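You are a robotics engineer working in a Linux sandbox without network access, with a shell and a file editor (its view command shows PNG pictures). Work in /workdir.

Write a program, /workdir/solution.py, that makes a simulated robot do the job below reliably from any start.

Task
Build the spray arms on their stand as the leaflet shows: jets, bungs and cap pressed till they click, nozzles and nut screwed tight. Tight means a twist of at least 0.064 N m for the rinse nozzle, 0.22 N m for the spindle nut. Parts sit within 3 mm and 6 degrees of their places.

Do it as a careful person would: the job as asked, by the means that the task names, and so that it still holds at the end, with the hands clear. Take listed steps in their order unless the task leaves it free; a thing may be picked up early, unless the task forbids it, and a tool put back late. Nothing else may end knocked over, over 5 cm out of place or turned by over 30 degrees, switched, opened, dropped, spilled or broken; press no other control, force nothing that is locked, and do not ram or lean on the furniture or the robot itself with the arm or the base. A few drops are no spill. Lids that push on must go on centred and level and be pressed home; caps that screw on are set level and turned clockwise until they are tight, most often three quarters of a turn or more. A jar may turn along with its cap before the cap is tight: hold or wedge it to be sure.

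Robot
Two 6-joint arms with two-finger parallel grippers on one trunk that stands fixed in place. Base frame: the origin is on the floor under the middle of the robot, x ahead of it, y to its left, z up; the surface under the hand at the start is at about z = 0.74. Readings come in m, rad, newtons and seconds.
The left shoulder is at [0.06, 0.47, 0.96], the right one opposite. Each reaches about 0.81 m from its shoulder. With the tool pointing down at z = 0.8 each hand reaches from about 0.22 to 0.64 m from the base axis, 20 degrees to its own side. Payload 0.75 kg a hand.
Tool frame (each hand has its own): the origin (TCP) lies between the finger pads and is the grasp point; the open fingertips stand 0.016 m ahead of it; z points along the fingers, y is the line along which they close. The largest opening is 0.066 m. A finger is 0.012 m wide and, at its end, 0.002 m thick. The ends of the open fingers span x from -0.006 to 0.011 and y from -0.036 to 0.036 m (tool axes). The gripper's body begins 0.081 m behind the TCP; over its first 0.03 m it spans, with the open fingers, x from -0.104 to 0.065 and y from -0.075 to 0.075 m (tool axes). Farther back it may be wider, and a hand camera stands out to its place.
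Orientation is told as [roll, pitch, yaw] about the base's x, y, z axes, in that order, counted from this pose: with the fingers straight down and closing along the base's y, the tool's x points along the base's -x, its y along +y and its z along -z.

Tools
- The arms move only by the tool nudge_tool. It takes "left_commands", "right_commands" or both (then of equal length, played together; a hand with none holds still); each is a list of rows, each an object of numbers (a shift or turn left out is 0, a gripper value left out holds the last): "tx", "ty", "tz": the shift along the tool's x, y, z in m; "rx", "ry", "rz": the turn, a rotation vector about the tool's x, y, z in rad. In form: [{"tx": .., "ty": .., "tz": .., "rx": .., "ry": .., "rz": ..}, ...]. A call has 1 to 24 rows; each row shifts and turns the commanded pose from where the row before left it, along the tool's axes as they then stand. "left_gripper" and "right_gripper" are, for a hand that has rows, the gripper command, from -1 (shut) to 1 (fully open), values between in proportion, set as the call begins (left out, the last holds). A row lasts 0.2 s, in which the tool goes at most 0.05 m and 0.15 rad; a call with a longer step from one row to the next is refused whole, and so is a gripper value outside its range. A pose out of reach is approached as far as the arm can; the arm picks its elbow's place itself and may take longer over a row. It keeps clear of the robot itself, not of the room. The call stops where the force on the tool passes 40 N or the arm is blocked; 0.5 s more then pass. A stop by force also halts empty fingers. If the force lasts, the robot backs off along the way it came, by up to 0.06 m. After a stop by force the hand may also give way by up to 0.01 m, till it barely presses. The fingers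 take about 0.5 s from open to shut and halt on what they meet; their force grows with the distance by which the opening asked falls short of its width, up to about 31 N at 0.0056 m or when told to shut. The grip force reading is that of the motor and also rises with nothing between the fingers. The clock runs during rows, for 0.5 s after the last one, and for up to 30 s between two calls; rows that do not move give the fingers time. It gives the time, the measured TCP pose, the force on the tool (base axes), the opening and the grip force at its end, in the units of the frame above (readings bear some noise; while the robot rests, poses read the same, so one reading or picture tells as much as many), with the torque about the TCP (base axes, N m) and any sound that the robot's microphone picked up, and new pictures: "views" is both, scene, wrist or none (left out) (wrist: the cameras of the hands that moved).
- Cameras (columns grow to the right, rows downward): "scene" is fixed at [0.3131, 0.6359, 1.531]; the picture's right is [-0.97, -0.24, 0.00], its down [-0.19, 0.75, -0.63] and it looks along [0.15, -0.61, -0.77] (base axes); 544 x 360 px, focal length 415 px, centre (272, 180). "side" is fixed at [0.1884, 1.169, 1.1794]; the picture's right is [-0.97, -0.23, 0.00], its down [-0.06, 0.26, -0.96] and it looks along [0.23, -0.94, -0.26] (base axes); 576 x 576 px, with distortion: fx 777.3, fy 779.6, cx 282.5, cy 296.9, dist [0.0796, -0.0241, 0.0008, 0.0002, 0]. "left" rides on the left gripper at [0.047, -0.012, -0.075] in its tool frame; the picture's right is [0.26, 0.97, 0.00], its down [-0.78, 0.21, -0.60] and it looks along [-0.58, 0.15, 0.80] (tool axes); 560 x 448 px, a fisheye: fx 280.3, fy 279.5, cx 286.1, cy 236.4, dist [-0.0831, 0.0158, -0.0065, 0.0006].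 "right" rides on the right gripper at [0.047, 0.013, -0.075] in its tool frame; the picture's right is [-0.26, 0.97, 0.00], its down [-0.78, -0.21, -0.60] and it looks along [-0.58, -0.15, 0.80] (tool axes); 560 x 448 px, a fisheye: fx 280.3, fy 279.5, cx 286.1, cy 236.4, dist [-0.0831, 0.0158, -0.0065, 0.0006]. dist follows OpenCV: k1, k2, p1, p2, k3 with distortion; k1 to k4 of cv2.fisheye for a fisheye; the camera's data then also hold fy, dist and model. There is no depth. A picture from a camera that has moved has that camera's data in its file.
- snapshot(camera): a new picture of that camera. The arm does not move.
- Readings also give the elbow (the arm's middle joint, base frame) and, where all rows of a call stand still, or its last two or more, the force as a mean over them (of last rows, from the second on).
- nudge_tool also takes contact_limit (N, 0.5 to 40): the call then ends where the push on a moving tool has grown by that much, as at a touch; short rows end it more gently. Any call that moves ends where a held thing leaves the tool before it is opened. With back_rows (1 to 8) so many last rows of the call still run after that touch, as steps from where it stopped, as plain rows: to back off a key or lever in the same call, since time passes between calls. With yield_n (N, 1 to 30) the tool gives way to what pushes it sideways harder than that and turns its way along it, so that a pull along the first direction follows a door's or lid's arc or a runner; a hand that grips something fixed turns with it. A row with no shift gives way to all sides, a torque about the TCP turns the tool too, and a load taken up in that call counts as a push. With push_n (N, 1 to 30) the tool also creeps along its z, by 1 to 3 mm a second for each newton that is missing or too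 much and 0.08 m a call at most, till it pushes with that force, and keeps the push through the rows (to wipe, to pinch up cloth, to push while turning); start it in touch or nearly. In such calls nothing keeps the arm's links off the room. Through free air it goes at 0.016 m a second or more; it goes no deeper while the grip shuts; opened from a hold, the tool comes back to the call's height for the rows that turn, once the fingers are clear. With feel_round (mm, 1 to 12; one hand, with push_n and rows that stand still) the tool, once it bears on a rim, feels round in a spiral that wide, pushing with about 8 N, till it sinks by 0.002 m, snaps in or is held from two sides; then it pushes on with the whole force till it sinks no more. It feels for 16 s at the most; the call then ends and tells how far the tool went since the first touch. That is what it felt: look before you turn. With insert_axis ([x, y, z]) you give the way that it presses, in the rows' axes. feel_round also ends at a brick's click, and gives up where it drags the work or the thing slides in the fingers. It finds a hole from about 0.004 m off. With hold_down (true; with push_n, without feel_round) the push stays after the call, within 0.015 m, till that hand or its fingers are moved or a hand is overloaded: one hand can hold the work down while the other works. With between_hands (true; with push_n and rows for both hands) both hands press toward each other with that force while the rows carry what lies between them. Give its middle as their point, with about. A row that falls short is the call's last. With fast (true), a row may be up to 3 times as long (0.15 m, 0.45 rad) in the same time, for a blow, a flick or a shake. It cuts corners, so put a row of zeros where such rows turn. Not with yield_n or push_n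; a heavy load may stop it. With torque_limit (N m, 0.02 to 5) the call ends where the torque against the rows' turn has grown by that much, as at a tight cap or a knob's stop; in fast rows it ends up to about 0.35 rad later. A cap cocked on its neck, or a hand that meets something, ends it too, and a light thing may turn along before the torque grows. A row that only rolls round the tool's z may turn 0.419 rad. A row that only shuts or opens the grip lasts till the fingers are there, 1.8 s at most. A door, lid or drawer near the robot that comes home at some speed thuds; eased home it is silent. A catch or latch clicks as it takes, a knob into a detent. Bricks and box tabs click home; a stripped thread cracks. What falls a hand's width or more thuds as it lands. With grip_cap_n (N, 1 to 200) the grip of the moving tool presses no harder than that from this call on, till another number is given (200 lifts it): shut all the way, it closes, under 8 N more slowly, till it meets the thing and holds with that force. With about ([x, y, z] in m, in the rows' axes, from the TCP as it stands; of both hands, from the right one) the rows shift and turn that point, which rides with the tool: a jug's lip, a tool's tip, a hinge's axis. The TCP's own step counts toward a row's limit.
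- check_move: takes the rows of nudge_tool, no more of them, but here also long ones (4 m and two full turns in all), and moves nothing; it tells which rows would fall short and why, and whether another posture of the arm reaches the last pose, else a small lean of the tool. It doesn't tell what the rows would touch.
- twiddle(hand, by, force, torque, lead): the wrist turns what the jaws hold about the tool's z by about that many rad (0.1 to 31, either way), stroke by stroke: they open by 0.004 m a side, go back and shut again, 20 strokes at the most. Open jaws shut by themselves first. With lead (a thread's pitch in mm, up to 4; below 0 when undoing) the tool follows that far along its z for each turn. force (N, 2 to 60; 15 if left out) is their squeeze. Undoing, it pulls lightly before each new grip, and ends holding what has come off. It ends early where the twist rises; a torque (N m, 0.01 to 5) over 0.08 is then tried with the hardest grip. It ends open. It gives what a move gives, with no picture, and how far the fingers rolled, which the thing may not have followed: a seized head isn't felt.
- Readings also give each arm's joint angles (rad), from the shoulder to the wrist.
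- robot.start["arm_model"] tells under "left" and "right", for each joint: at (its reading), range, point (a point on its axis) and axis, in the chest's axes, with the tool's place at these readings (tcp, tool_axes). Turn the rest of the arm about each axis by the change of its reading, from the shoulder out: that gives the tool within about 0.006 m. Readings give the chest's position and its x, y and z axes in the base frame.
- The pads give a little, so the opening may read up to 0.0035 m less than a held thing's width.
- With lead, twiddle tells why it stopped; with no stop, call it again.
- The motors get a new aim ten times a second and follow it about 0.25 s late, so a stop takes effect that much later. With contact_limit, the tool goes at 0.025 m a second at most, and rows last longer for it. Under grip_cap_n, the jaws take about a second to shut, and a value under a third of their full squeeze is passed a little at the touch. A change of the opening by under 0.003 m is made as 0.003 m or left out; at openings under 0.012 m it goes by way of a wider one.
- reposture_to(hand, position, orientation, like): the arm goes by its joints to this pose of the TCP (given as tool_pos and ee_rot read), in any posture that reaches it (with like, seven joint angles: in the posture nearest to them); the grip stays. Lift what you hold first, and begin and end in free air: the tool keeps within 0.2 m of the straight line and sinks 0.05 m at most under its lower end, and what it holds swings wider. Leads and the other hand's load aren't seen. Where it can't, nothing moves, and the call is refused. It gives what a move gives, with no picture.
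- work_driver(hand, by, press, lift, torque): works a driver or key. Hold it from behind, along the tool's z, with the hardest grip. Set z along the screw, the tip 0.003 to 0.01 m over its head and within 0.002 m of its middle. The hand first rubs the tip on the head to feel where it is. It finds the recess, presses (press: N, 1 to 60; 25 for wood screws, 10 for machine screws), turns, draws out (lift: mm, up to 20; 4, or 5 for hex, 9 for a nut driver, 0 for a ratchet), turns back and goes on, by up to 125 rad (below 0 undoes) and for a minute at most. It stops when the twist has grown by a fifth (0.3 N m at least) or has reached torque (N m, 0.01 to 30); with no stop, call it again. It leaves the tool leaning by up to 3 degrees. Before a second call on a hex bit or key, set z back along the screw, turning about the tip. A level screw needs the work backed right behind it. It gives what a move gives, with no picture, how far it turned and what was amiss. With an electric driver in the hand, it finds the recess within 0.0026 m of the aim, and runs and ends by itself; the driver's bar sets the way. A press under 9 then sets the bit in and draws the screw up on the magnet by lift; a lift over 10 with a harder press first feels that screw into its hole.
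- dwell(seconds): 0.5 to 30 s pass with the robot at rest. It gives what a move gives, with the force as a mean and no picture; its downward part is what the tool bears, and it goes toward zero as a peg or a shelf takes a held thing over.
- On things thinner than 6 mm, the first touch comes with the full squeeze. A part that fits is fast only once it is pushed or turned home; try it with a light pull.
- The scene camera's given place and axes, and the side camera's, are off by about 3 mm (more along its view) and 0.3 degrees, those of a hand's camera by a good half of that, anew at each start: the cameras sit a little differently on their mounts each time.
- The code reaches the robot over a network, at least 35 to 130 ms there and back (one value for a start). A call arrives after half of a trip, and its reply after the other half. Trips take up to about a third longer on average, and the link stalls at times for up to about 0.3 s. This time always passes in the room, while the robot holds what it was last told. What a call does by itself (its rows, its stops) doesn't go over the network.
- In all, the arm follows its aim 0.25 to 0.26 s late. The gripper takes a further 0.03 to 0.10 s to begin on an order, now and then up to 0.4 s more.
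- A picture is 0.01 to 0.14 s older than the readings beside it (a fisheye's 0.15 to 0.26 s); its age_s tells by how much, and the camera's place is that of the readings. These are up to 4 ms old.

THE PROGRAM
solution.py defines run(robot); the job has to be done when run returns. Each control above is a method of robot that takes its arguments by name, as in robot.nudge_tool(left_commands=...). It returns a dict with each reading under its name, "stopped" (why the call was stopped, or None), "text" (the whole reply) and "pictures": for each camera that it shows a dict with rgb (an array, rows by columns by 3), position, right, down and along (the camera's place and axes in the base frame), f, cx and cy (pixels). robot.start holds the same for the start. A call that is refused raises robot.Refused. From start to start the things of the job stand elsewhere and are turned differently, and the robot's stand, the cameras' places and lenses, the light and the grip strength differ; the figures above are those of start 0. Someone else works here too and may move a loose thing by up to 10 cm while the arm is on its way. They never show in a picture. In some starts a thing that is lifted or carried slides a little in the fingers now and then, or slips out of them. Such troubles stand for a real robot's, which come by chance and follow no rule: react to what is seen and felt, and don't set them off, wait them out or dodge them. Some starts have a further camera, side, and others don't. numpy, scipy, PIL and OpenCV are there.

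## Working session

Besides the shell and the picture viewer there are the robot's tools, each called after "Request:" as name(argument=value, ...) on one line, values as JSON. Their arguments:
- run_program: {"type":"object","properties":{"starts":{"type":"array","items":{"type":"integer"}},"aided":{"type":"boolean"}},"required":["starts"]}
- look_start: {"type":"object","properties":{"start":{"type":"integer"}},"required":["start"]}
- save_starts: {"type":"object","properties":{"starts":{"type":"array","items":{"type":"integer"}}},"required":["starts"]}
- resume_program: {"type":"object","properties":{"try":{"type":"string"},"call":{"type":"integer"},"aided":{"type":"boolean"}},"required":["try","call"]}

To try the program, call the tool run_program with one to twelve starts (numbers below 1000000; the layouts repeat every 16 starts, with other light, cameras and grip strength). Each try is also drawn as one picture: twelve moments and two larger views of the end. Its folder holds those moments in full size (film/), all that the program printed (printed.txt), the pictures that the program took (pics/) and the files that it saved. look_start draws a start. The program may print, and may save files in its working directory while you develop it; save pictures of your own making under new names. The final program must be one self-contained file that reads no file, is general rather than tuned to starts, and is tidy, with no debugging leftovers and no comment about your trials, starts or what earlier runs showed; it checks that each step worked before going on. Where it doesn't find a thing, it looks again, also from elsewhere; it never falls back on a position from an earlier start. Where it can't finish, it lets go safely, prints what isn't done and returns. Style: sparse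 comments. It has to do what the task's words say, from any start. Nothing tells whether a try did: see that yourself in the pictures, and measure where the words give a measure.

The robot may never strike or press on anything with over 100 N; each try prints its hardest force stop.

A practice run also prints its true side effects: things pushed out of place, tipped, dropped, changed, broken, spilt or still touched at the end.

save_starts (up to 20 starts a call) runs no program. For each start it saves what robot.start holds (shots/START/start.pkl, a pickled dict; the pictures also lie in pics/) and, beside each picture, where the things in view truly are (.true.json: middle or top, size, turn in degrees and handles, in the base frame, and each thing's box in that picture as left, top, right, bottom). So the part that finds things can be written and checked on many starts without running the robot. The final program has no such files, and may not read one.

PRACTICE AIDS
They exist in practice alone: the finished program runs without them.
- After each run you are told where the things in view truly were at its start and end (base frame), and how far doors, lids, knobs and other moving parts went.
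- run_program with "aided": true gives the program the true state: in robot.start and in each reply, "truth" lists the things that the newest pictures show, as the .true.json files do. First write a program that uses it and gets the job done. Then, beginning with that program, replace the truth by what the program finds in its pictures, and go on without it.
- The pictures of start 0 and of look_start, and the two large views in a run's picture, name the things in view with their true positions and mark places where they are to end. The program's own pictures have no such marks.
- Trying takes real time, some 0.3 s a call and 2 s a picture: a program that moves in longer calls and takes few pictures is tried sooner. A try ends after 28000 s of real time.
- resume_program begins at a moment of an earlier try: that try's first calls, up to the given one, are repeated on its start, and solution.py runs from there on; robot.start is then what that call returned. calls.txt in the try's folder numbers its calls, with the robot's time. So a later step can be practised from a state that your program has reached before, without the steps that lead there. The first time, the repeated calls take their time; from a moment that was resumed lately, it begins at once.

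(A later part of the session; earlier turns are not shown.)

```bash
cd /workdir && ls && wc -l src/* solution.py && cat rp.py && cat ed.py
```

```text
an1.py
an2.py
an3.py
an4.py
an5.py
an6.py
bs.py
bt.py
build.py
c1.py
c2.py
c3.py
c4.py
cal1.py
cal2.py
cal3.py
cal4.py
cal5.py
cal6.py
cal7.py
cal8.py
calib0.pkl
calib13.pkl
calib9.pkl
chk.py
dev.py
ed.py
exp
feas.py
fing.pkl
fing.py
fing2.py
fing3.py
geo.py
kin.py
ld.py
lg.py
mm.py
mont.py
off.py
old
p1.py
pics
pl.py
plot.py
poses.pkl
rp.py
runs
sh.sh
shots
solution.py
src
st1.py
start0
t1.py
t10.py
t11.py
t12.py
t13.py
t2.py
t3.py
t4.py
t5.py
t6.py
t7.py
t8.py
t9.py
tr.py
tri.py
trials.txt
tw.py
tw2.py
und.py
v
vis0.py
zoom.py
   116 src/a_base.py
    85 src/b_shape.py
   189 src/c_eye.py
    49 src/d_chain.py
   201 src/e_arm.py
   193 src/f_models.py
    80 src/g_cal.py
   189 src/h_look.py
   259 src/i_world.py
   262 src/j_plan.py
   545 src/k_job.py
  2182 solution.py
  4350 total
"""replay the survey (and later looks) of a run without debug state"""
import json,glob,re,pickle,numpy as np,cv2,off
class Rb:
    Refused=RuntimeError
    def __init__(s,start): s.start=start
def setup(run,m=None,start=None):
    m=m or off.module(); n=int(run.split('start')[1])
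    st=pickle.load(open(f'/workdir/shots/{start if start is not None else n}/start.pkl','rb'))
    for c in('left','right','scene'):
        d=json.load(open(f'/workdir/runs/{run}/pics/000_{c}.json')); st['pictures'][c]=dict(d,rgb=cv2.imread(f'/workdir/runs/{run}/pics/000_{c}.png')[:,:,::-1].copy())
    job=m.Job(Rb(st)); nominal={a.side:a.mount for a in job.arms}; P={}
    for f in glob.glob(f'/workdir/runs/{run}/pics/*.json'):
        g=re.search(r'/(\d+)_(left|right).json',f)
        if g and int(g.group(1)): P[int(g.group(1))]=(g.group(2),f)
    order=sorted(P)
    def show(k,opening=.066):
        side,f=P[k]; arm=job.arms[side=='right']; d=json.load(open(f)); arm.q=arm.chain.joints(m.camera_pose(d)@m.inv(nominal[side])); arm.opening=opening
        arm.reply={'pictures':{side:dict(d,rgb=cv2.imread(f[:-4]+'png')[:,:,::-1].copy())}}; return arm
    def pic(k,opening=.066):
        e=show(k,opening).eye(); e.n=k; return e
    job.pic=pic; job.order=order; job.queue=list(order); job.eyes=[]
    def nxt(arm,opening):
        while P[job.queue[0]][0]!=arm.side: job.queue.pop(0)
        return job.queue.pop(0)
    def travel(arm,goal,opening=None,look=True):
        job.out=arm
        if look: job.eyes.append(pic(nxt(arm,opening),opening or .066)); return job.eyes[-1]
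    job.travel=travel; job.park=lambda:None
    for a in job.arms:
        a.sync=lambda:None
        a.follow=lambda path,a=a,opening=None,**k: show(nxt(a,opening),opening)
    def at(k): job.queue=[i for i in order if i>=k]
    job.at=at
    return job,m
def nice(m,v): return off.nice(m,v)
if __name__=='__main__':
    import sys
    for run in sys.argv[1:]:
        job,m=setup(run); job.survey(); print(run,[e.n for e in job.eyes]); print(' '.join(nice(m,t) for t in [job.world.stand]+job.world.trays+job.world.loose))
def sub(path, old, new):
    path='/workdir/'+path; s=open(path).read()
    assert s.count(old)==1, (path, old[:70], s.count(old))
    open(path,'w').write(s.replace(old,new))
def between(path, a, b, new):
    path='/workdir/'+path; s=open(path).read(); assert s.count(a)==1,(a,s.count(a)); i=s.index(a); j=s.index(b,i) if b else len(s)
    open(path,'w').write(s[:i]+new+s[j:])
```

```bash
cd /workdir && grep -n "^class \|^def \|    def " solution.py | head -300
```

```text
20:class Trouble(Exception):
24:def unit(v):
28:def turn(v):
32:def turn_of(R):
36:def spin(axis, angle):
47:def nearest_turn(M):
52:def turn_between(a, b):
59:def frame(p=(0, 0, 0), R=np.eye(3)):
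65:def flat(x, y, z, yaw):
69:def inv(T):
73:def apply(T, P):
77:def moved(T, d):
85:def raised(T, height):
89:def gap(A, B):
93:def heading(v):
97:def along(a):
101:def wrap(a, period=2 * np.pi):
105:def grid(*axes):
109:def attitude(yaw, tilt):
114:def tool_at(point, R, offset):
119:class Shape:
122:    def __init__(self):
126:    def add(self, points, tangents, weight):
131:    def line(self, a, b, step=4 * MM, weight=1.0):
136:    def path(self, corners, **how):
140:    def circle(self, r, z, at=(0, 0), n=24, weight=1.0, arc=(0, 2 * np.pi)):
145:    def drum(self, r0, z0, r1, z1, at=(0, 0), n=6, weight=1.0):
150:    def box(self, lo, hi):
153:    def column(self, at, half, radius, top):
156:    def with_parts(self, parts):
166:    def edges(self, eye):
182:    def hides(self, eye, P, grow=-0.15 * MM):
211:class Eye:
214:    def __init__(self, picture, T):
225:    def mask(self, solids):
238:    def pixels(self, C):
247:    def project(self, P):
251:    def sample(image, uv):
256:    def clear(self, uv, margin=3.0):
259:    def edge_distances(self):
276:    def crossings(self, uv, normal, reach):
290:class Sight:
293:    def __init__(self, eye, shape, pose, covers=lambda x: ()):
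296:    def select(self, x):
312:    def pixels(self, x):
315:    def slopes(self, x, steps):
320:class Fit:
323:    def __init__(self, sights, spread):
330:    def search(self, rounds=2, tries=2500):
364:    def refine(self, reaches=(5, 3, 2)):
393:class Chain:
399:    def __init__(self, model, chest):
410:    def from_readings(self, angles):
413:    def links(self, q):
422:    def pose(self, q):
425:    def jacobian(self, q, at=None):
429:    def joints(self, T):
440:    def slack(self, q):
444:class Arm:
452:    def __init__(self, robot, side):
461:    def take(self, reply):
471:    def pose_at(self, q):
475:    def pose(self):
479:    def holding(self):
482:    def eye(self):
488:    def fingers(self, opening):
491:    def joints(self, T):
494:    def give(self, q, force, point=(0, 0, 0)):
498:    def friction(self, q):
506:    def lead(self, q):
509:    def sync(self):
518:    def send(self, aims, opening=None, look=False, **more):
540:    def follow(self, path, rest=0, learn=True, push=0.0, **more):
557:    def line(self, goal, speed=0.03, start=None):
565:    def arc(self, goal, speed=0.044, start=None):
571:    def sinking(self, q, point):
575:    def settle(self, goal, point, tolerance, tries=4, **more):
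591:    def sink(self, point, depth):
597:    def work_in(self, point, force):
603:    def lead_to(self, aim, shares):
606:    def feel_down(self):
612:    def twist(self):
616:    def grip(self, opening):
621:def camera_pose(picture):
625:def eased(length, speed):
634:def split(chain, start, aims, scale=1):
648:def finger_shape():
659:def stand_shape():
670:            def at(a, b, z):
694:def lathe(profile, marks=(), faint=()):
706:def bar(length, width, height, holes):
721:def tray(collars, pegs=()):
745:class Kind:
751:    def __init__(self, name, colour, shape, width, height, length=0, hold=0, stem=0, bore=0, squeeze=10, loose=0, pitch=0,
759:def plug(tip, stem, head, crown, marks=()):
783:class Thing:
786:    def __init__(self, kind, T, trust=1):
790:    def middle(self):
794:    def lying(self):
798:    def bottom(self):
802:    def level_axis(self):
806:    def rested(self):
813:    def columns(self):
828:def beside(columns, P):
836:def outside(u, v):
840:def fit_mount(arm, eyes):
852:def cross_matrix(v):
856:class Calibration:
862:    def __init__(self, arms):
867:    def add_mark(self, thing, spread):
874:    def slopes(self, arm, q, mark):
887:    def sight(self, eye, mark, least):
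899:    def knows(self, arm):
902:    def solve(self, eyes=()):
922:def sheet(xs, ys, z):
926:def peaks(score, size, count):
931:def plate_places(eyes, kind, count, cell=4 * MM):
957:def best_views(eyes, point, count):
959:    def worth(eye):
966:def fit_in(eyes, kind, T, spread, tries=2500):
968:    def pose(x):
971:    def sight(eye, k):
981:def ramp(v, low, high):
985:def colour_gain(seen):
993:def likeness(colours, rgb, gain):
1011:def weights(eye, P):
1019:def chart(eyes, P, colours):
1030:def disc(radius, size):
1035:def blob_scores(like, radius):
1042:def circle_scores(eyes, P, kind):
1056:def postures(kind, leaning=False):
1066:def silhouette(eye, kind, T, P):
1072:def identify(eyes, kind, point, floor, known=None, leaning=False):
1082:    def guess(R, height):
1089:    def fitted(T, spread):
1096:    def best(fits):
1113:class Goal:
1116:    def __init__(self, kind, z, yaw=0.0, x=0, carrier=None):
1124:    def fill(self):
1127:    def hear(self, sounds):
1134:def leaflet():
1144:def hand_balls(opening, held=None):
1160:class World:
1166:    def __init__(self):
1172:    def pose(self, goal):
1175:    def entrance(self, goal):
1178:    def seated(self, goal):
1181:    def columns(self, without=None):
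1185:    def floor(self, P, kind=None):
1191:    def lookup(self, chart, P):
1196:    def map_table(self, eyes):
1207:    def clearance(self, T, balls, without=None):
1220:    def dislike(self, T):
1225:    def caution(self, T):
1229:    def shade(self, eye):
1240:    def fit_stand(self, eye, T, shift, sway=1.0, covers=(), without=None):
1251:        def pose(x, k):
1255:        def others(x, k):
1267:    def find_stand(self, eye, sway=1.0):
1275:    def find_trays(self, eyes):
1276:        def collars(views, kind, T):
1293:    def find_bar(self, eyes, kind):
1299:    def find_round(self, eyes, kind, P, like, count):
1323:    def mistakes(self, kind):
1326:    def wanted(self, kind):
1329:    def find_parts(self, eyes):
1341:    def find_again(self, eyes, part):
1359:    def confirm(self, eyes, part):
1370:def credible(fit, kind, mercy=0.0):
1381:def ease(world, arm, T, opening, without=None, lift=HOVER):
1393:def way_to(world, arm, goal, balls):
1408:def outlook(world, arm, point, offset, turned=0.0, tilt=0.1, high=False, held=None):
1423:def grip_of(axis):
1429:def span(kind, grip):
1433:def pad_points(thing, tilt):
1441:def grasps(thing, slide=0.0):
1454:def skewed(thing, angle):
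1459:class Station:
1465:    def __init__(self, world, arms, thing, lift=HOVER, slide=0.0, askew=0.0):
1486:def legs(starts, ends):
1492:def stopovers(world, arms, kind):
1510:def easiest(world, arms, station):
1521:def next_move(world, arms, parts, goals):
1547:def next_aim(misses):
1554:def best_stroke(world, arms, thing, at_hand):
1572:def strain(world, arms, S):
1589:def stand_room(world, S):
1604:def best_haul(world, arms, first_heading):
1606:    def worth(S):
1638:class Hands:
1641:    def __init__(self, robot):
1646:    def nearest(self, point):
1649:    def travel(self, arm, goal, opening=None, look=True):
1657:    def park(self):
1662:    def view(self, arm, point, offset, *how, **more):
1667:    def retreat(self, arm):
1679:    def table_views(self, arm):
1685:    def stand_views(self, arm):
1689:    def seek_stand(self, eyes, sway=1.0):
1702:    def survey(self):
1741:    def search(self):
1752:    def inspect(self, part):
1758:    def locate(self, eye, shift=2 * MM, without=None):
1770:    def approach(self, arm, pose, opening=None):
1785:    def check_held(self, eye):
1792:        def fitted(spread):
1805:    def pick(self, arm, station, grip):
1838:    def release(self, arm):
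1844:    def set_down(self, arm, stations):
1863:    def recover(self):
1884:class Job(Hands):
1889:    def haul(self):
1910:    def pull(self, arm, shift, turned):
1926:    def place(self, arm, goal):
1955:    def insert(self, arm, goal, seat, feel):
1962:        def tool(height, offset=(0, 0)):
1965:        def now():
1968:        def lower(height, passed, feel):
1975:        def entered():
2000:    def press(self, arm, goal, point):
2012:    def press_again(self, goal):
2034:    def screw(self, goal):
2072:    def wind(self, arm, path, point, limit):
2080:    def behold(self, arm, goal):
2100:    def examine(self, arm, goal):
2121:    def advance(self, step):
2150:    def attempt(self, action, *arguments):
2161:    def build(self):
2175:def run(robot):
```

```bash
cd /workdir && cat src/h_look.py src/i_world.py
```

```text
def sheet(xs, ys, z):
    return np.stack(np.meshgrid(xs, ys, [z], indexing="ij"), -1)[:, :, 0]


def peaks(score, size, count):
    found = np.argwhere(score == ndimage.maximum_filter(score, size))
    return [tuple(p) for p in found[np.argsort(-score[tuple(found.T)])[:count]]]


def plate_places(eyes, kind, count, cell=4 * MM):
    """Likely poses of a flat oblong that shows more of its tint than what lies round it."""
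    P = sheet(np.arange(0.2, 0.9, cell), np.arange(-0.7, 0.7, cell), TABLE + kind.height + 2 * MM)
    slope, views = 0, 1e-6
    for eye in eyes:
        uv = eye.project(P)
        colour = cv2.GaussianBlur(np.log(eye.sample(eye.rgb, uv) + 8) @ np.float32(kind.colour), (0, 0), 1.0)
        seen = cv2.erode((eye.sample(eye.room, uv) > 1).astype(np.uint8), np.ones((3, 3)))[..., None]
        g = np.stack(np.gradient(colour), -1) * seen
        slope, views = slope + g / (norm(g, axis=2, keepdims=True) + 0.015), views + seen
    slope = cv2.GaussianBlur((slope / views).astype(np.float32), (0, 0), 1.2)
    half = kind.length / 2, kind.width / 2
    best, turned = np.zeros(P.shape[:2]), np.zeros(P.shape[:2])
    for yaw in np.arange(0, np.pi / (2 if half[0] == half[1] else 1), 3 * DEG):
        score = np.zeros(P.shape[:2], np.float32)
        for k in range(4):
            out, side = along(yaw + k * np.pi / 2)[:2], along(yaw + (k + 1) * np.pi / 2)[:2]
            inward = slope @ np.float32(-out / 40)
            for s in np.linspace(-0.85, 0.85, 10):
                offset = out * half[k % 2] + s * side * half[1 - k % 2]
                score += np.roll(inward, np.round(-offset / cell).astype(int), (0, 1))
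        turned[score > best] = yaw
        best = np.maximum(best, score)
    return [flat(*P[p][:2], TABLE, turned[p]) for p in peaks(best, 15, count)]


def best_views(eyes, point, count):
    """The pictures that show the point, the nearest and steepest first."""
    def worth(eye):
        d = eye.T[:3, 3] - point
        room = eye.sample(eye.room, eye.project(point))[0] * norm(d) / eye.f[0]
        return min(room / (25 * MM), 1) * d[2] / (d @ d) * (apply(inv(eye.T), point)[2] > 0)
    return [eye for eye in sorted(eyes, key=worth)[::-1][:count] if worth(eye) > 0]


def fit_in(eyes, kind, T, spread, tries=2500):
    """Fits a thing's pose to several pictures, each of which may be off a little."""
    def pose(x):
        return moved(T @ kind.middle, x) @ inv(kind.middle)

    def sight(eye, k):
        camera = inv(eye.T)
        return Sight(eye, kind.shape, lambda x: camera @ pose(x[:6] + np.r_[x[k:k + 2], 0, 0, 0, 0]))

    play = [0.7 * MM if len(eyes) > 1 else 1e-6] * 2 * len(eyes)
    fit = Fit([sight(eye, 6 + 2 * k) for k, eye in enumerate(eyes)], np.r_[spread, play]).search(tries=tries).refine()
    fit.T = pose(fit.x[:6])
    return fit


def ramp(v, low, high):
    return np.clip((v - low) * (1 / (high - low)), 0, 1)


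def colour_gain(seen):
    """The gain for each colour that gives the stand's plate its usual look; seen pairs pictures with the stand in them."""
    P = np.stack(grid(*[np.linspace(-0.1, 0.1, 15)] * 2, [6 * MM]), 1)
    spots = [(eye, eye.project(apply(stand.T, P))) for eye, stand in seen]
    found = np.vstack([eye.sample(eye.rgb, uv)[eye.clear(uv)] for eye, uv in spots])
    return (np.array([130, 140, 146]) / (np.median(found, 0) + 8)).astype(np.float32)


def likeness(colours, rgb, gain):
    """How much each pixel looks like each of the named colours, from 0 to 1."""
    r, g, b = (np.log((rgb[..., k] + 8) * gain[k]) for k in range(3))
    red, yellow, glare = r - g, g - b, ramp(rgb[..., 1], 228, 250)
    grey = ramp(r - b, 0.28, 0.16) * ramp(r - b, -0.1, -0.03) * ramp(np.abs(red), 0.2, 0.1)
    bright = np.maximum(glare, ramp(g, 5.15, 5.3) * ramp(r - b, -0.35, -0.25)) * ramp(yellow, 0.15, 0.08)
    rules = {
        "blue": lambda: ramp(b - r, 0.25, 0.6) * ramp(yellow, -0.1, -0.25),
        "red": lambda: ramp(red, 0.4, 0.7),
        "brass": lambda: ramp(yellow, 0.3, 0.55) * ramp(red, -0.15, -0.05) * ramp(red, 0.6, 0.45),
        "black": lambda: (ramp(r - b, 0.42, 0.28) * ramp(r - b, -0.1, -0.03) * ramp(np.abs(red), 0.22, 0.14)
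                          * ramp(g + r - b, 5.35, 5.15) * (1 - glare)),
        "grey": lambda: np.maximum(grey, bright),
        "white": lambda: np.maximum(grey * ramp(g, 4.85, 5.1), bright),
        "wood": lambda: np.maximum(ramp(yellow, 0.09, 0.16) * ramp(g, 4.1, 4.4), 0.8 * ramp(rgb[..., 1], 246, 252))}
    return [rules[colour]() for colour in colours]


def weights(eye, P):
    """Where a sheet of points lies in the picture, and how well it is seen there."""
    uv, d = eye.project(P[::4, ::4]), eye.T[:3, 3] - P[::4, ::4]
    coarse = np.float32(np.dstack([uv, (0.2 * d[..., 2] / (d * d).sum(-1)) ** 2]))
    fine = cv2.warpAffine(coarse, np.eye(2, 3) * 4, P.shape[1::-1], borderMode=cv2.BORDER_REPLICATE)
    return fine[..., :2], fine[..., 2] * (eye.sample(eye.room, fine[..., :2]) > 3)


def chart(eyes, P, colours):
    """The likeness of a sheet of points to each colour, as a mean over the pictures, and how well they are seen."""
    total, weight = np.zeros((len(colours),) + P.shape[:2], np.float32), 1e-4
    for eye in eyes:
        uv, w = weights(eye, P)
        seen, weight = w > 0.003, weight + w * (w > 0.003)
        for layer, like in zip(total, likeness(colours, eye.sample(eye.rgb, uv)[seen], eye.arm.gain)):
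            layer[seen] += w[seen] * like
    return total / weight, weight


def disc(radius, size):
    steps = np.arange(-size, size + 1)
    return np.clip(radius + 0.5 - np.hypot(*np.meshgrid(steps, steps)), 0, 1).astype(np.float32)


def blob_scores(like, radius):
    """How much each cell of a chart looks like the middle of a spot of this radius."""
    inner, outer = (disc(r, int(radius) + 7) for r in (0.9 * radius, radius + 6))
    outer -= disc(radius + 2, int(radius) + 7)
    return cv2.filter2D(like, -1, inner / inner.sum() - 0.8 * outer / outer.sum())


def circle_scores(eyes, P, kind):
    """How much the sheet looks like the rim and the bore of the kind's top."""
    cell, field, weight = P[1, 0, 0] - P[0, 0, 0], 0, 0.05
    for eye in eyes:
        uv, w = weights(eye, P)
        gx, gy = np.gradient(eye.sample(eye.tone[..., 1], uv))
        field, weight = field + w * (gx + 1j * gy) ** 2 / (gx * gx + gy * gy + 60), weight + w
    steps = np.arange(-int(kind.width / cell), int(kind.width / cell) + 1) * cell
    z = steps[:, None] + 1j * steps + 1e-9
    rims = sum(np.exp(-((np.abs(z) - d / 2) / cell) ** 2) / d for d in (kind.width, kind.bore))
    kernel, field = rims / rims.sum() * (z / np.abs(z)) ** 2, field / weight
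    return cv2.filter2D(field.real, -1, kernel.real) + cv2.filter2D(field.imag, -1, kernel.imag)


def postures(kind, leaning=False):
    """The ways in which a round part can rest on a floor, or else lean on something: attitudes and the middle's heights."""
    if leaning:
        tilts = np.arange(1, 5 if kind.bore else 8) * np.pi / 8
    else:
        tilts = [0.0] + ([] if kind.bore else [np.pi]) + ([np.pi / 2] if kind.height > 0.7 * kind.width else [])
    return [(spin(2, a) @ spin(1, tilt), (kind.width * np.sin(tilt) + kind.height * abs(np.cos(tilt))) / 2)
            for tilt in tilts for a in np.arange(12 if 0 < tilt < np.pi else 1) * np.pi / 6]


def silhouette(eye, kind, T, P):
    origin = apply(inv(T), eye.T[:3, 3])
    behind = 2 * apply(inv(T), P.reshape(-1, 3)) - origin
    return np.float32(kind.shape.hides(origin, np.float32(behind)).reshape(P.shape[:2]))


def identify(eyes, kind, point, floor, known=None, leaning=False):
    """The best fit of a loose round part near the point, over its postures; known is its axis as last seen."""
    reach, cell = 14 if leaning else 8, 1.25 * MM
    steps = np.arange(-22 - reach, 23 + reach) * cell
    P = sheet(point[0] + steps, point[1] + steps, floor + 10 * MM)
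    cues = []
    for eye in eyes:
        uv = eye.project(P)
        cues.append((likeness([kind.colour], eye.sample(eye.rgb, uv), eye.arm.gain)[0] - 0.35) * (eye.sample(eye.room, uv) > 1))

    def guess(R, height):
        T = frame((point[0], point[1], floor + height), R) @ inv(kind.middle)
        score = sum(cv2.matchTemplate(cue, silhouette(eye, kind, T, P[reach:-reach, reach:-reach]), cv2.TM_CCORR)
                    for eye, cue in zip(eyes, cues))
        shift = np.array(np.unravel_index(score.argmax(), score.shape)) - reach
        return score.max(), moved(T, np.r_[shift * cell * (not kind.bore or R[2, 2] < 0.99), 0, 0, 0, 0])

    def fitted(T, spread):
        fit = fit_in(eyes, kind, T, spread, 600)
        fit.cover = sum((cue * silhouette(eye, kind, fit.T, P)).sum() for eye, cue in zip(eyes, cues)) / full
        fit.score = fit.share + 0.4 * np.clip(fit.cover, -0.5, 1.5) - 0.12 * (T[2, 2] < 0.5 and not kind.stem and not leaning)
        fit.score += 0.06 * (known is not None and known @ fit.T[:3, 2] > 0.8) - 0.06 * leaning
        return fit

    def best(fits):
        return max(fits, key=lambda fit: fit.score)

    guesses = [T for _, T in sorted((guess(*posture) for posture in postures(kind, leaning)), key=lambda g: -g[0])]
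    standing, lying = ([T for T in guesses if (abs(T[2, 2]) > 0.5) == up] for up in (True, False))
    full = 1 + 0.65 * sum((silhouette(eye, kind, standing[0], P) * (cue != 0)).sum() for eye, cue in zip(eyes, cues))
    if leaning:
        alike = itertools.groupby(sorted(guesses, key=lambda T: round(T[2, 2], 2)), lambda T: round(T[2, 2], 2))
        return best(fitted(T, (3 * MM,) * 3 + (0.15,) * 3) for _, some in alike for T in list(some)[:4])
    shift = (3 * MM if kind.bore else 2 * MM,) * 2 + (1.3 * MM,)
    fits = [fitted(T, shift + (0.1, 0.1, 0.2)) for T in lying[:2]]
    if kind.stem:
        head = frame(EZ * (kind.height + kind.stem) / 2)
        fits.append(fitted(best(fits).T @ head @ frame(R=spin(0, np.pi)) @ inv(head), shift + (0.1, 0.1, 0.2)))
    return best(fits + [fitted(T, shift + (0.06, 0.06, 0.001)) for T in standing])
class Goal:
    """A part's place on the stand: on the spindle, or in a hole of the bar that is its carrier."""

    def __init__(self, kind, z, yaw=0.0, x=0, carrier=None):
        self.kind, self.carrier = kind, carrier
        self.local = flat(x * MM, 0, z * MM, yaw)
        self.entry = kind.stem if carrier else SPINDLE - z * MM
        # a push far beyond the cradle tips the bar
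        self.lean = 0.035 * np.sign(x) * (abs(x) > 130)
        self.filled, self.clicked, self.done, self.proud, self.wound, self.tries = False, False, False, 0.0, 0.0, 0

    def fill(self):
        self.filled, self.clicked, self.proud, self.wound, self.tries = True, False, self.kind.loose, 0.0, 0

    def hear(self, sounds):
        """Notes whether the part has clicked in, or has popped out again."""
        if "snap" in sounds or "pop" in sounds:
            self.clicked = sounds.rfind("snap") > sounds.rfind("pop")
            self.proud = 0.0 if self.clicked else self.kind.loose


def leaflet():
    wide, narrow = Goal(WIDE, 32), Goal(NARROW, 70, np.pi / 2)
    return [[Goal(RING, 24)], [wide],
            [Goal(JET, 10, x=k * x, carrier=wide) for x in (40, 72, 104) for k in (-1, 1)],
            [Goal(BUNG, 10, x=k * 136, carrier=wide) for k in (-1, 1)],
            [Goal(SPACER, 50)], [narrow],
            [Goal(NOZZLE, 6, x=k * x, carrier=narrow) for x in (58, 118) for k in (-1, 1)],
            [Goal(RING, 84)], [Goal(NUT, 92)], [Goal(CAP, 111)]]


def hand_balls(opening, held=None):
    """Balls (x, y, z, radius in the tool's frame) that enclose the fingers, the gripper's body and what is held."""
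    finger = [(x, side * (y + opening / 2 / MM), z, r) for side in (-1, 1) for z, y, r, xs in (
        (14.6, 1.1, 1.1, (-0.5, 3.4, 7.3)), (10, 2.4, 2.3, (-1.5, 3.3, 8)), (3, 4.4, 3.5, (-3, 2.5, 8)),
        (-6, 7, 5, (-5, 1.5, 8)), (-18, 9, 9, (-7, 0.5, 8)), (-34, 13, 12, (-12, -1, 11)),
        (-52, 13.5, 13, (-17, -1, 15)), (-70, 13.5, 13, (-17, -1, 15))) for x in xs]
    body = [(x, y, -91, 14) for x in np.linspace(-96, 57, 8) for y in np.linspace(-67, 67, 7)]
    balls = np.array(finger + body + [(47, -12, -80, 14), (47, 12, -80, 14), (0, 0, -150, 60), (0, 0, -200, 60)]) * MM
    if held:
        kind = held.kind
        xs = np.linspace(-0.5, 0.5, 15 if kind.length else 1) * kind.length
        centres = apply(held.T, np.outer(xs, EX) + EZ * kind.height / 2)
        balls = np.vstack([balls, np.c_[centres, 0.55 * max(kind.width, kind.height) + 0.1 * np.abs(xs)]])
    return balls


class World:
    """What is known of the table and the things on it."""

    CELL = 4 * MM
    XS, YS = np.arange(0.1, 0.95, CELL), np.arange(-0.75, 0.75, CELL)

    def __init__(self):
        self.stand, self.trays, self.loose, self.phantoms, self.mishaps = None, [], [], [], []
        self.steps = leaflet()
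        self.goals = [goal for step in self.steps for goal in step]
        self.inland = self.leeway = np.ones((len(self.XS), len(self.YS)), np.float32)

    def pose(self, goal):
        return (self.pose(goal.carrier) if goal.carrier else self.stand.T) @ goal.local

    def entrance(self, goal):
        return self.pose(goal) @ frame(R=spin(1, goal.lean))

    def seated(self, goal):
        return Thing(goal.kind, raised(self.pose(goal), goal.proud))

    def columns(self, without=None):
        things = [self.stand] + self.trays + [self.seated(g) for g in self.goals if g.filled] + self.loose
        return np.vstack([np.zeros((0, 7))] + [t.columns() for t in things if t and t is not without])

    def floor(self, P, kind=None):
        """The height of the table, tray or plate, or of a ring's peg."""
        columns = np.vstack([thing.columns() for thing in [self.stand] + self.trays])
        broad = (columns[:, 4] > 50 * MM) | ((columns[:, 5] == 13 * MM) & (kind is RING))
        return np.where(beside(columns[broad], P) < 0, columns[broad, 6], TABLE).max(-1)

    def lookup(self, chart, P):
        i, j = (np.clip(np.round((P[..., k] - v[0]) / self.CELL), 0, len(v) - 1).astype(int)
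                for k, v in enumerate((self.XS, self.YS)))
        return chart[i, j]

    def map_table(self, eyes):
        """Charts how far each spot lies from the end of the bare table, and from what stands on its far side."""
        P = sheet(self.XS, self.YS, TABLE)
        (wood,), seen = chart(eyes, P, ["wood"])
        ours = beside(np.vstack([t.columns()[:1] for t in [self.stand] + self.trays]), P).min(-1) < 8 * MM
        other = ndimage.binary_opening(np.pad(((wood < 0.55) | (seen < 0.003)) & ~ours, 6, "edge"), np.ones((11, 11)))
        other = other[6:-6, 6:-6]
        tall = other & (P[..., 0] > 0.58) & (np.abs(P[..., 1]) < 0.4) | (P[..., 0] > 0.9) | (P[..., 1] < -0.64)
        self.inland, self.leeway = ((ndimage.distance_transform_edt(~m) - ndimage.distance_transform_edt(m)) * self.CELL
                                    for m in (other, tall))

    def clearance(self, T, balls, without=None):
        """The least gap between the balls, at each of the tool poses, and anything else."""
        C = (balls[:, :3] @ T[:, :3, :3].transpose(0, 2, 1) + T[:, None, :3, 3] + EZ * 2 * MM).astype(np.float32)
        radius, height = np.broadcast_to(np.float32(balls[:, 3]), C.shape[:2]), C[..., 2] - TABLE
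        trunk = np.minimum(outside(C[..., 0] - 0.19, C[..., 2] - 0.875), C[..., 0] - 0.157)
        gaps = np.minimum(np.minimum(height, trunk), self.lookup(self.leeway, C) + 0.3 * height + 10 * MM) - radius
        columns = self.columns(without)
        for column in columns[beside(columns, T[:, :3, 3]).min(0, initial=1) < 0.25]:
            near = C[..., 2] - radius < column[6] + 25 * MM
            P = C[near]
            gaps[near] = np.minimum(gaps[near], outside(beside(column[None], P)[:, 0], P[:, 2] - column[6]) - radius[near])
        return gaps.min(1)

    def dislike(self, T):
        """How much each of the tool poses resembles those in which something went wrong."""
        return sum((norm(T[:, :2, 3] - bad[:2, 3], axis=1) < 0.02) * np.exp(8 * ((T * bad)[:, :3, :3].sum((1, 2)) - 3))
                   for bad in self.mishaps[-6:])

    def caution(self, T):
        """How often something went wrong near each of the tool poses."""
        return sum(norm(T[:, :2, 3] - bad[:2, 3], axis=1) < 0.04 for bad in self.mishaps[-6:])

    def shade(self, eye):
        """Masks the fingers, and all that stands higher than a loose part."""
        solids = eye.arm.fingers(eye.opening)
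        for x, y, yaw, a, b, r, top in self.columns():
            cuts = np.linspace(-a - r, a + r, int(a / (15 * MM)) + 2) if top > TABLE + 33 * MM else []
            for ends in zip(cuts, cuts[1:]):
                corners = np.stack(grid(ends, (-b - r, b + r), (TABLE + 25 * MM, top)), 1)
                C = apply(inv(eye.T) @ flat(x, y, 0, yaw), corners)
                solids += [C] * int(C[:, 2].min() > 5 * MM)
        eye.mask(solids)

    def fit_stand(self, eye, T, shift, sway=1.0, covers=(), without=None):
        """Fits the stand, with what is built on it, near the pose T. It may be off by shift, the camera by sway.

        The fit's frames are the poses of the stand and the bars as the arm finds them in its present posture.
        """
        filled = [g for g in self.goals if g.filled and g is not without]
        bars = [g for g in filled if g.kind.length]
        shapes = [kind.shape.with_parts((g.kind.shape, g.local[:3, 3] + EZ * g.proud) for g in filled
                                        if g.carrier is carrier and g not in bars)
                  for carrier, kind in [(None, STAND)] + [(g, g.kind) for g in bars]]

        def pose(x, k):
            S = inv(moved(eye.T, x[:6])) @ T @ flat(x[6], x[7], 0, x[8])
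            return S @ bars[k - 1].local @ flat(*x[5 + 4 * k:9 + 4 * k]) if k else S

        def others(x, k):
            return [(shape, pose(x, i)) for i, shape in enumerate(shapes) if i != k]

        sights = [Sight(eye, shape, lambda x, k=k: pose(x, k), lambda x, k=k: others(x, k) + list(covers))
                  for k, shape in enumerate(shapes)]
        spread = [2 * MM * sway] * 3 + [0.008 * sway] * 3 + [shift, shift, 6 * shift]
        fit = Fit(sights, spread + [0.5 * MM, 0.5 * MM, 1.2 * MM, 0.012] * len(bars)).search().refine()
        fit.T = T @ flat(fit.x[6], fit.x[7], 0, fit.x[8])
        fit.frames = {carrier: eye.T @ pose(fit.x, k) for k, carrier in enumerate([None] + bars)}
        fit.covers = others(fit.x, None)
        return fit

    def find_stand(self, eye, sway=1.0):
        """Its pose anywhere in the picture, turned the way nearest to how it last stood."""
        last = heading(self.stand.T[:3, 0]) if self.stand else 0.0
        fits = [self.fit_stand(eye, flat(*T[:3, 3], last + wrap(heading(T[:3, 0]) + k * np.pi / 2 - last, np.pi)),
                               5 * MM, sway) for T in plate_places([eye], STAND, 3) for k in (0, 1)]
        fit = max(fits, key=lambda fit: fit.share * (fit.count > 100))
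        return Thing(STAND, fit.T) if fit.share > 0.62 and fit.count > 100 else None

    def find_trays(self, eyes):
        def collars(views, kind, T):
            fit = fit_in(views, kind, T, (MM, MM, MM, 0.002, 0.002, 0.005), 600)
            return np.concatenate([s.hit[s.weight == 0.6] for s in fit.sights] + [[0]]).mean(), kind, fit.T

        found = []
        for T in plate_places(eyes, TRAY, 5):
            views = best_views(eyes, T[:3, 3], 3)
            rim = fit_in(views, TRAY, T, (4 * MM, 4 * MM, 2 * MM, 0.005, 0.005, 0.03))
            if rim.share > 0.72 and rim.count > 130 and all(norm(rim.T[:3, 3] - f[0][2][:3, 3]) > 0.15 for f in found):
                found.append([max((collars(views, kind, rim.T @ frame(R=spin(2, a))) for a in (0, np.pi)),
                                  key=lambda c: c[0]) for kind in TRAYS])
            if len(found) == 2:
                break
        best = max(([f[k] for f, k in zip(found, order)] for order in ((0, 1), (1, 0))), key=lambda c: sum(t[0] for t in c))
        if len(best) >= len(self.trays):
            self.trays = [Thing(kind, flat(*T[:2, 3], TABLE, heading(T[:3, 0]))) for _, kind, T in best]

    def find_bar(self, eyes, kind):
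        fits = [fit_in(best_views(eyes, T[:3, 3], 3), kind, raised(T, self.floor(T[:3, 3]) - TABLE),
                       (4 * MM, 4 * MM, 2 * MM, 0.02, 0.02, 0.03)) for T in plate_places(eyes, kind, 3)]
        fit = max(fits, key=lambda fit: fit.share * (fit.count > 150))
        return [Thing(kind, fit.T)] if fit.share > 0.75 and fit.count > 150 else []

    def find_round(self, eyes, kind, P, like, count):
        """Up to so many more parts of the kind on the sheet P; the doubtful ones come last."""
        allowed, found = (self.lookup(self.inland, P) > 5 * MM) & (np.abs(P[..., 1]) < 0.58), []
        for column in self.columns():
            if column[6] > TABLE + 17.5 * MM:
                allowed &= beside(column[None], np.float32(P))[..., 0] > 2 * MM
        charts = [lambda z=z: circle_scores(eyes, P + EZ * z * MM, kind) for z in {SPACER: [7], RING: [5, -5]}.get(kind, [])]
        for score in (make() for make in charts + [lambda: blob_scores(like, kind.width / 2 / (P[1, 0, 0] - P[0, 0, 0]))]):
            for p in peaks(score * allowed, 7, count + 4):
                sure = [part for _, part in found if part.trust]
                views = best_views(eyes, P[p], 3)
                if len(sure) == count:
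                    return sure
                if score[p] < 0.15 or not views or any(
                        norm((P[p] - t.middle)[:2]) < 0.45 * t.kind.width for t in sure + self.mistakes(kind)):
                    continue
                fit = identify(views, kind, P[p], self.floor(P[p], kind))
                part = Thing(kind, fit.T, int(credible(fit, kind))).rested()
                rivals = [t for _, t in found] + [t for t in self.loose if t.kind is kind]
                if ((credible(fit, kind, 0.15) or fit.cover > 0.3)
                        and all(norm(part.middle - t.middle) > 0.7 * kind.width for t in rivals)):
                    found.append((fit.score + part.trust, part))
        return [part for _, part in sorted(found, key=lambda f: -f[0])][:count]

    def mistakes(self, kind):
        return [thing for thing in self.phantoms if thing.kind is kind]

    def wanted(self, kind):
        return sum(g.kind is kind and not g.filled for g in self.goals)

    def find_parts(self, eyes):
        """Lists the loose parts anew."""
        self.loose = []
        for eye in eyes:
            self.shade(eye)
        for kind in (WIDE, NARROW):
            self.loose += self.find_bar(eyes, kind) if self.wanted(kind) else []
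        P = sheet(np.arange(0.2, 0.8, 1.5 * MM), np.arange(-0.58, 0.58, 1.5 * MM), TABLE + 14 * MM)
        kinds = [kind for kind in (JET, NOZZLE, CAP, NUT, BUNG, RING, SPACER) if self.wanted(kind)]
        for kind, like in zip(kinds, chart(eyes, P, [kind.colour for kind in kinds])[0]):
            self.loose += self.find_round(eyes, kind, P, like, self.wanted(kind))

    def find_again(self, eyes, part):
        """Replaces a loose part by what the pictures show at or near its place."""
        kind, (x, y, _) = part.kind, part.middle
        self.loose.remove(part)
        for eye in eyes:
            self.shade(eye)
        if kind.length:
            found = self.find_bar(eyes, kind)
        else:
            found = self.confirm(eyes, part)
            if not found:
                steps = np.arange(-0.13, 0.13, 1.5 * MM)
                P = sheet(x + steps, y + steps, TABLE + 14 * MM)
                for near in self.find_round(eyes, kind, P, chart(eyes, P, [kind.colour])[0][0], 1):
                    found = [near] if near.trust else self.confirm(eyes, near)
        self.loose += [Thing(kind, t.T, 2) for t in found]
        self.phantoms += [] if found else [part]

    def confirm(self, eyes, part):
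        kind, point = part.kind, part.middle
        fit = identify(eyes, kind, point, self.floor(point, kind), part.T[:3, 2])
        if fit.share < 0.72:
            fit = max(fit, identify(eyes, kind, point, self.floor(point), leaning=True), key=lambda fit: fit.score)
        seen = Thing(kind, fit.T).rested()
        alone = all(norm(seen.middle - other.middle) > 0.4 * (kind.width + other.kind.width) for other in self.loose
                    if other.trust and not other.kind.length)
        return [seen] if credible(fit, kind, 0.08) and alone else []


def credible(fit, kind, mercy=0.0):
    return fit.count > 25 and fit.share > 0.68 - mercy and fit.cover > (-0.4 if kind is SPACER else 0.15) - 2 * mercy
```

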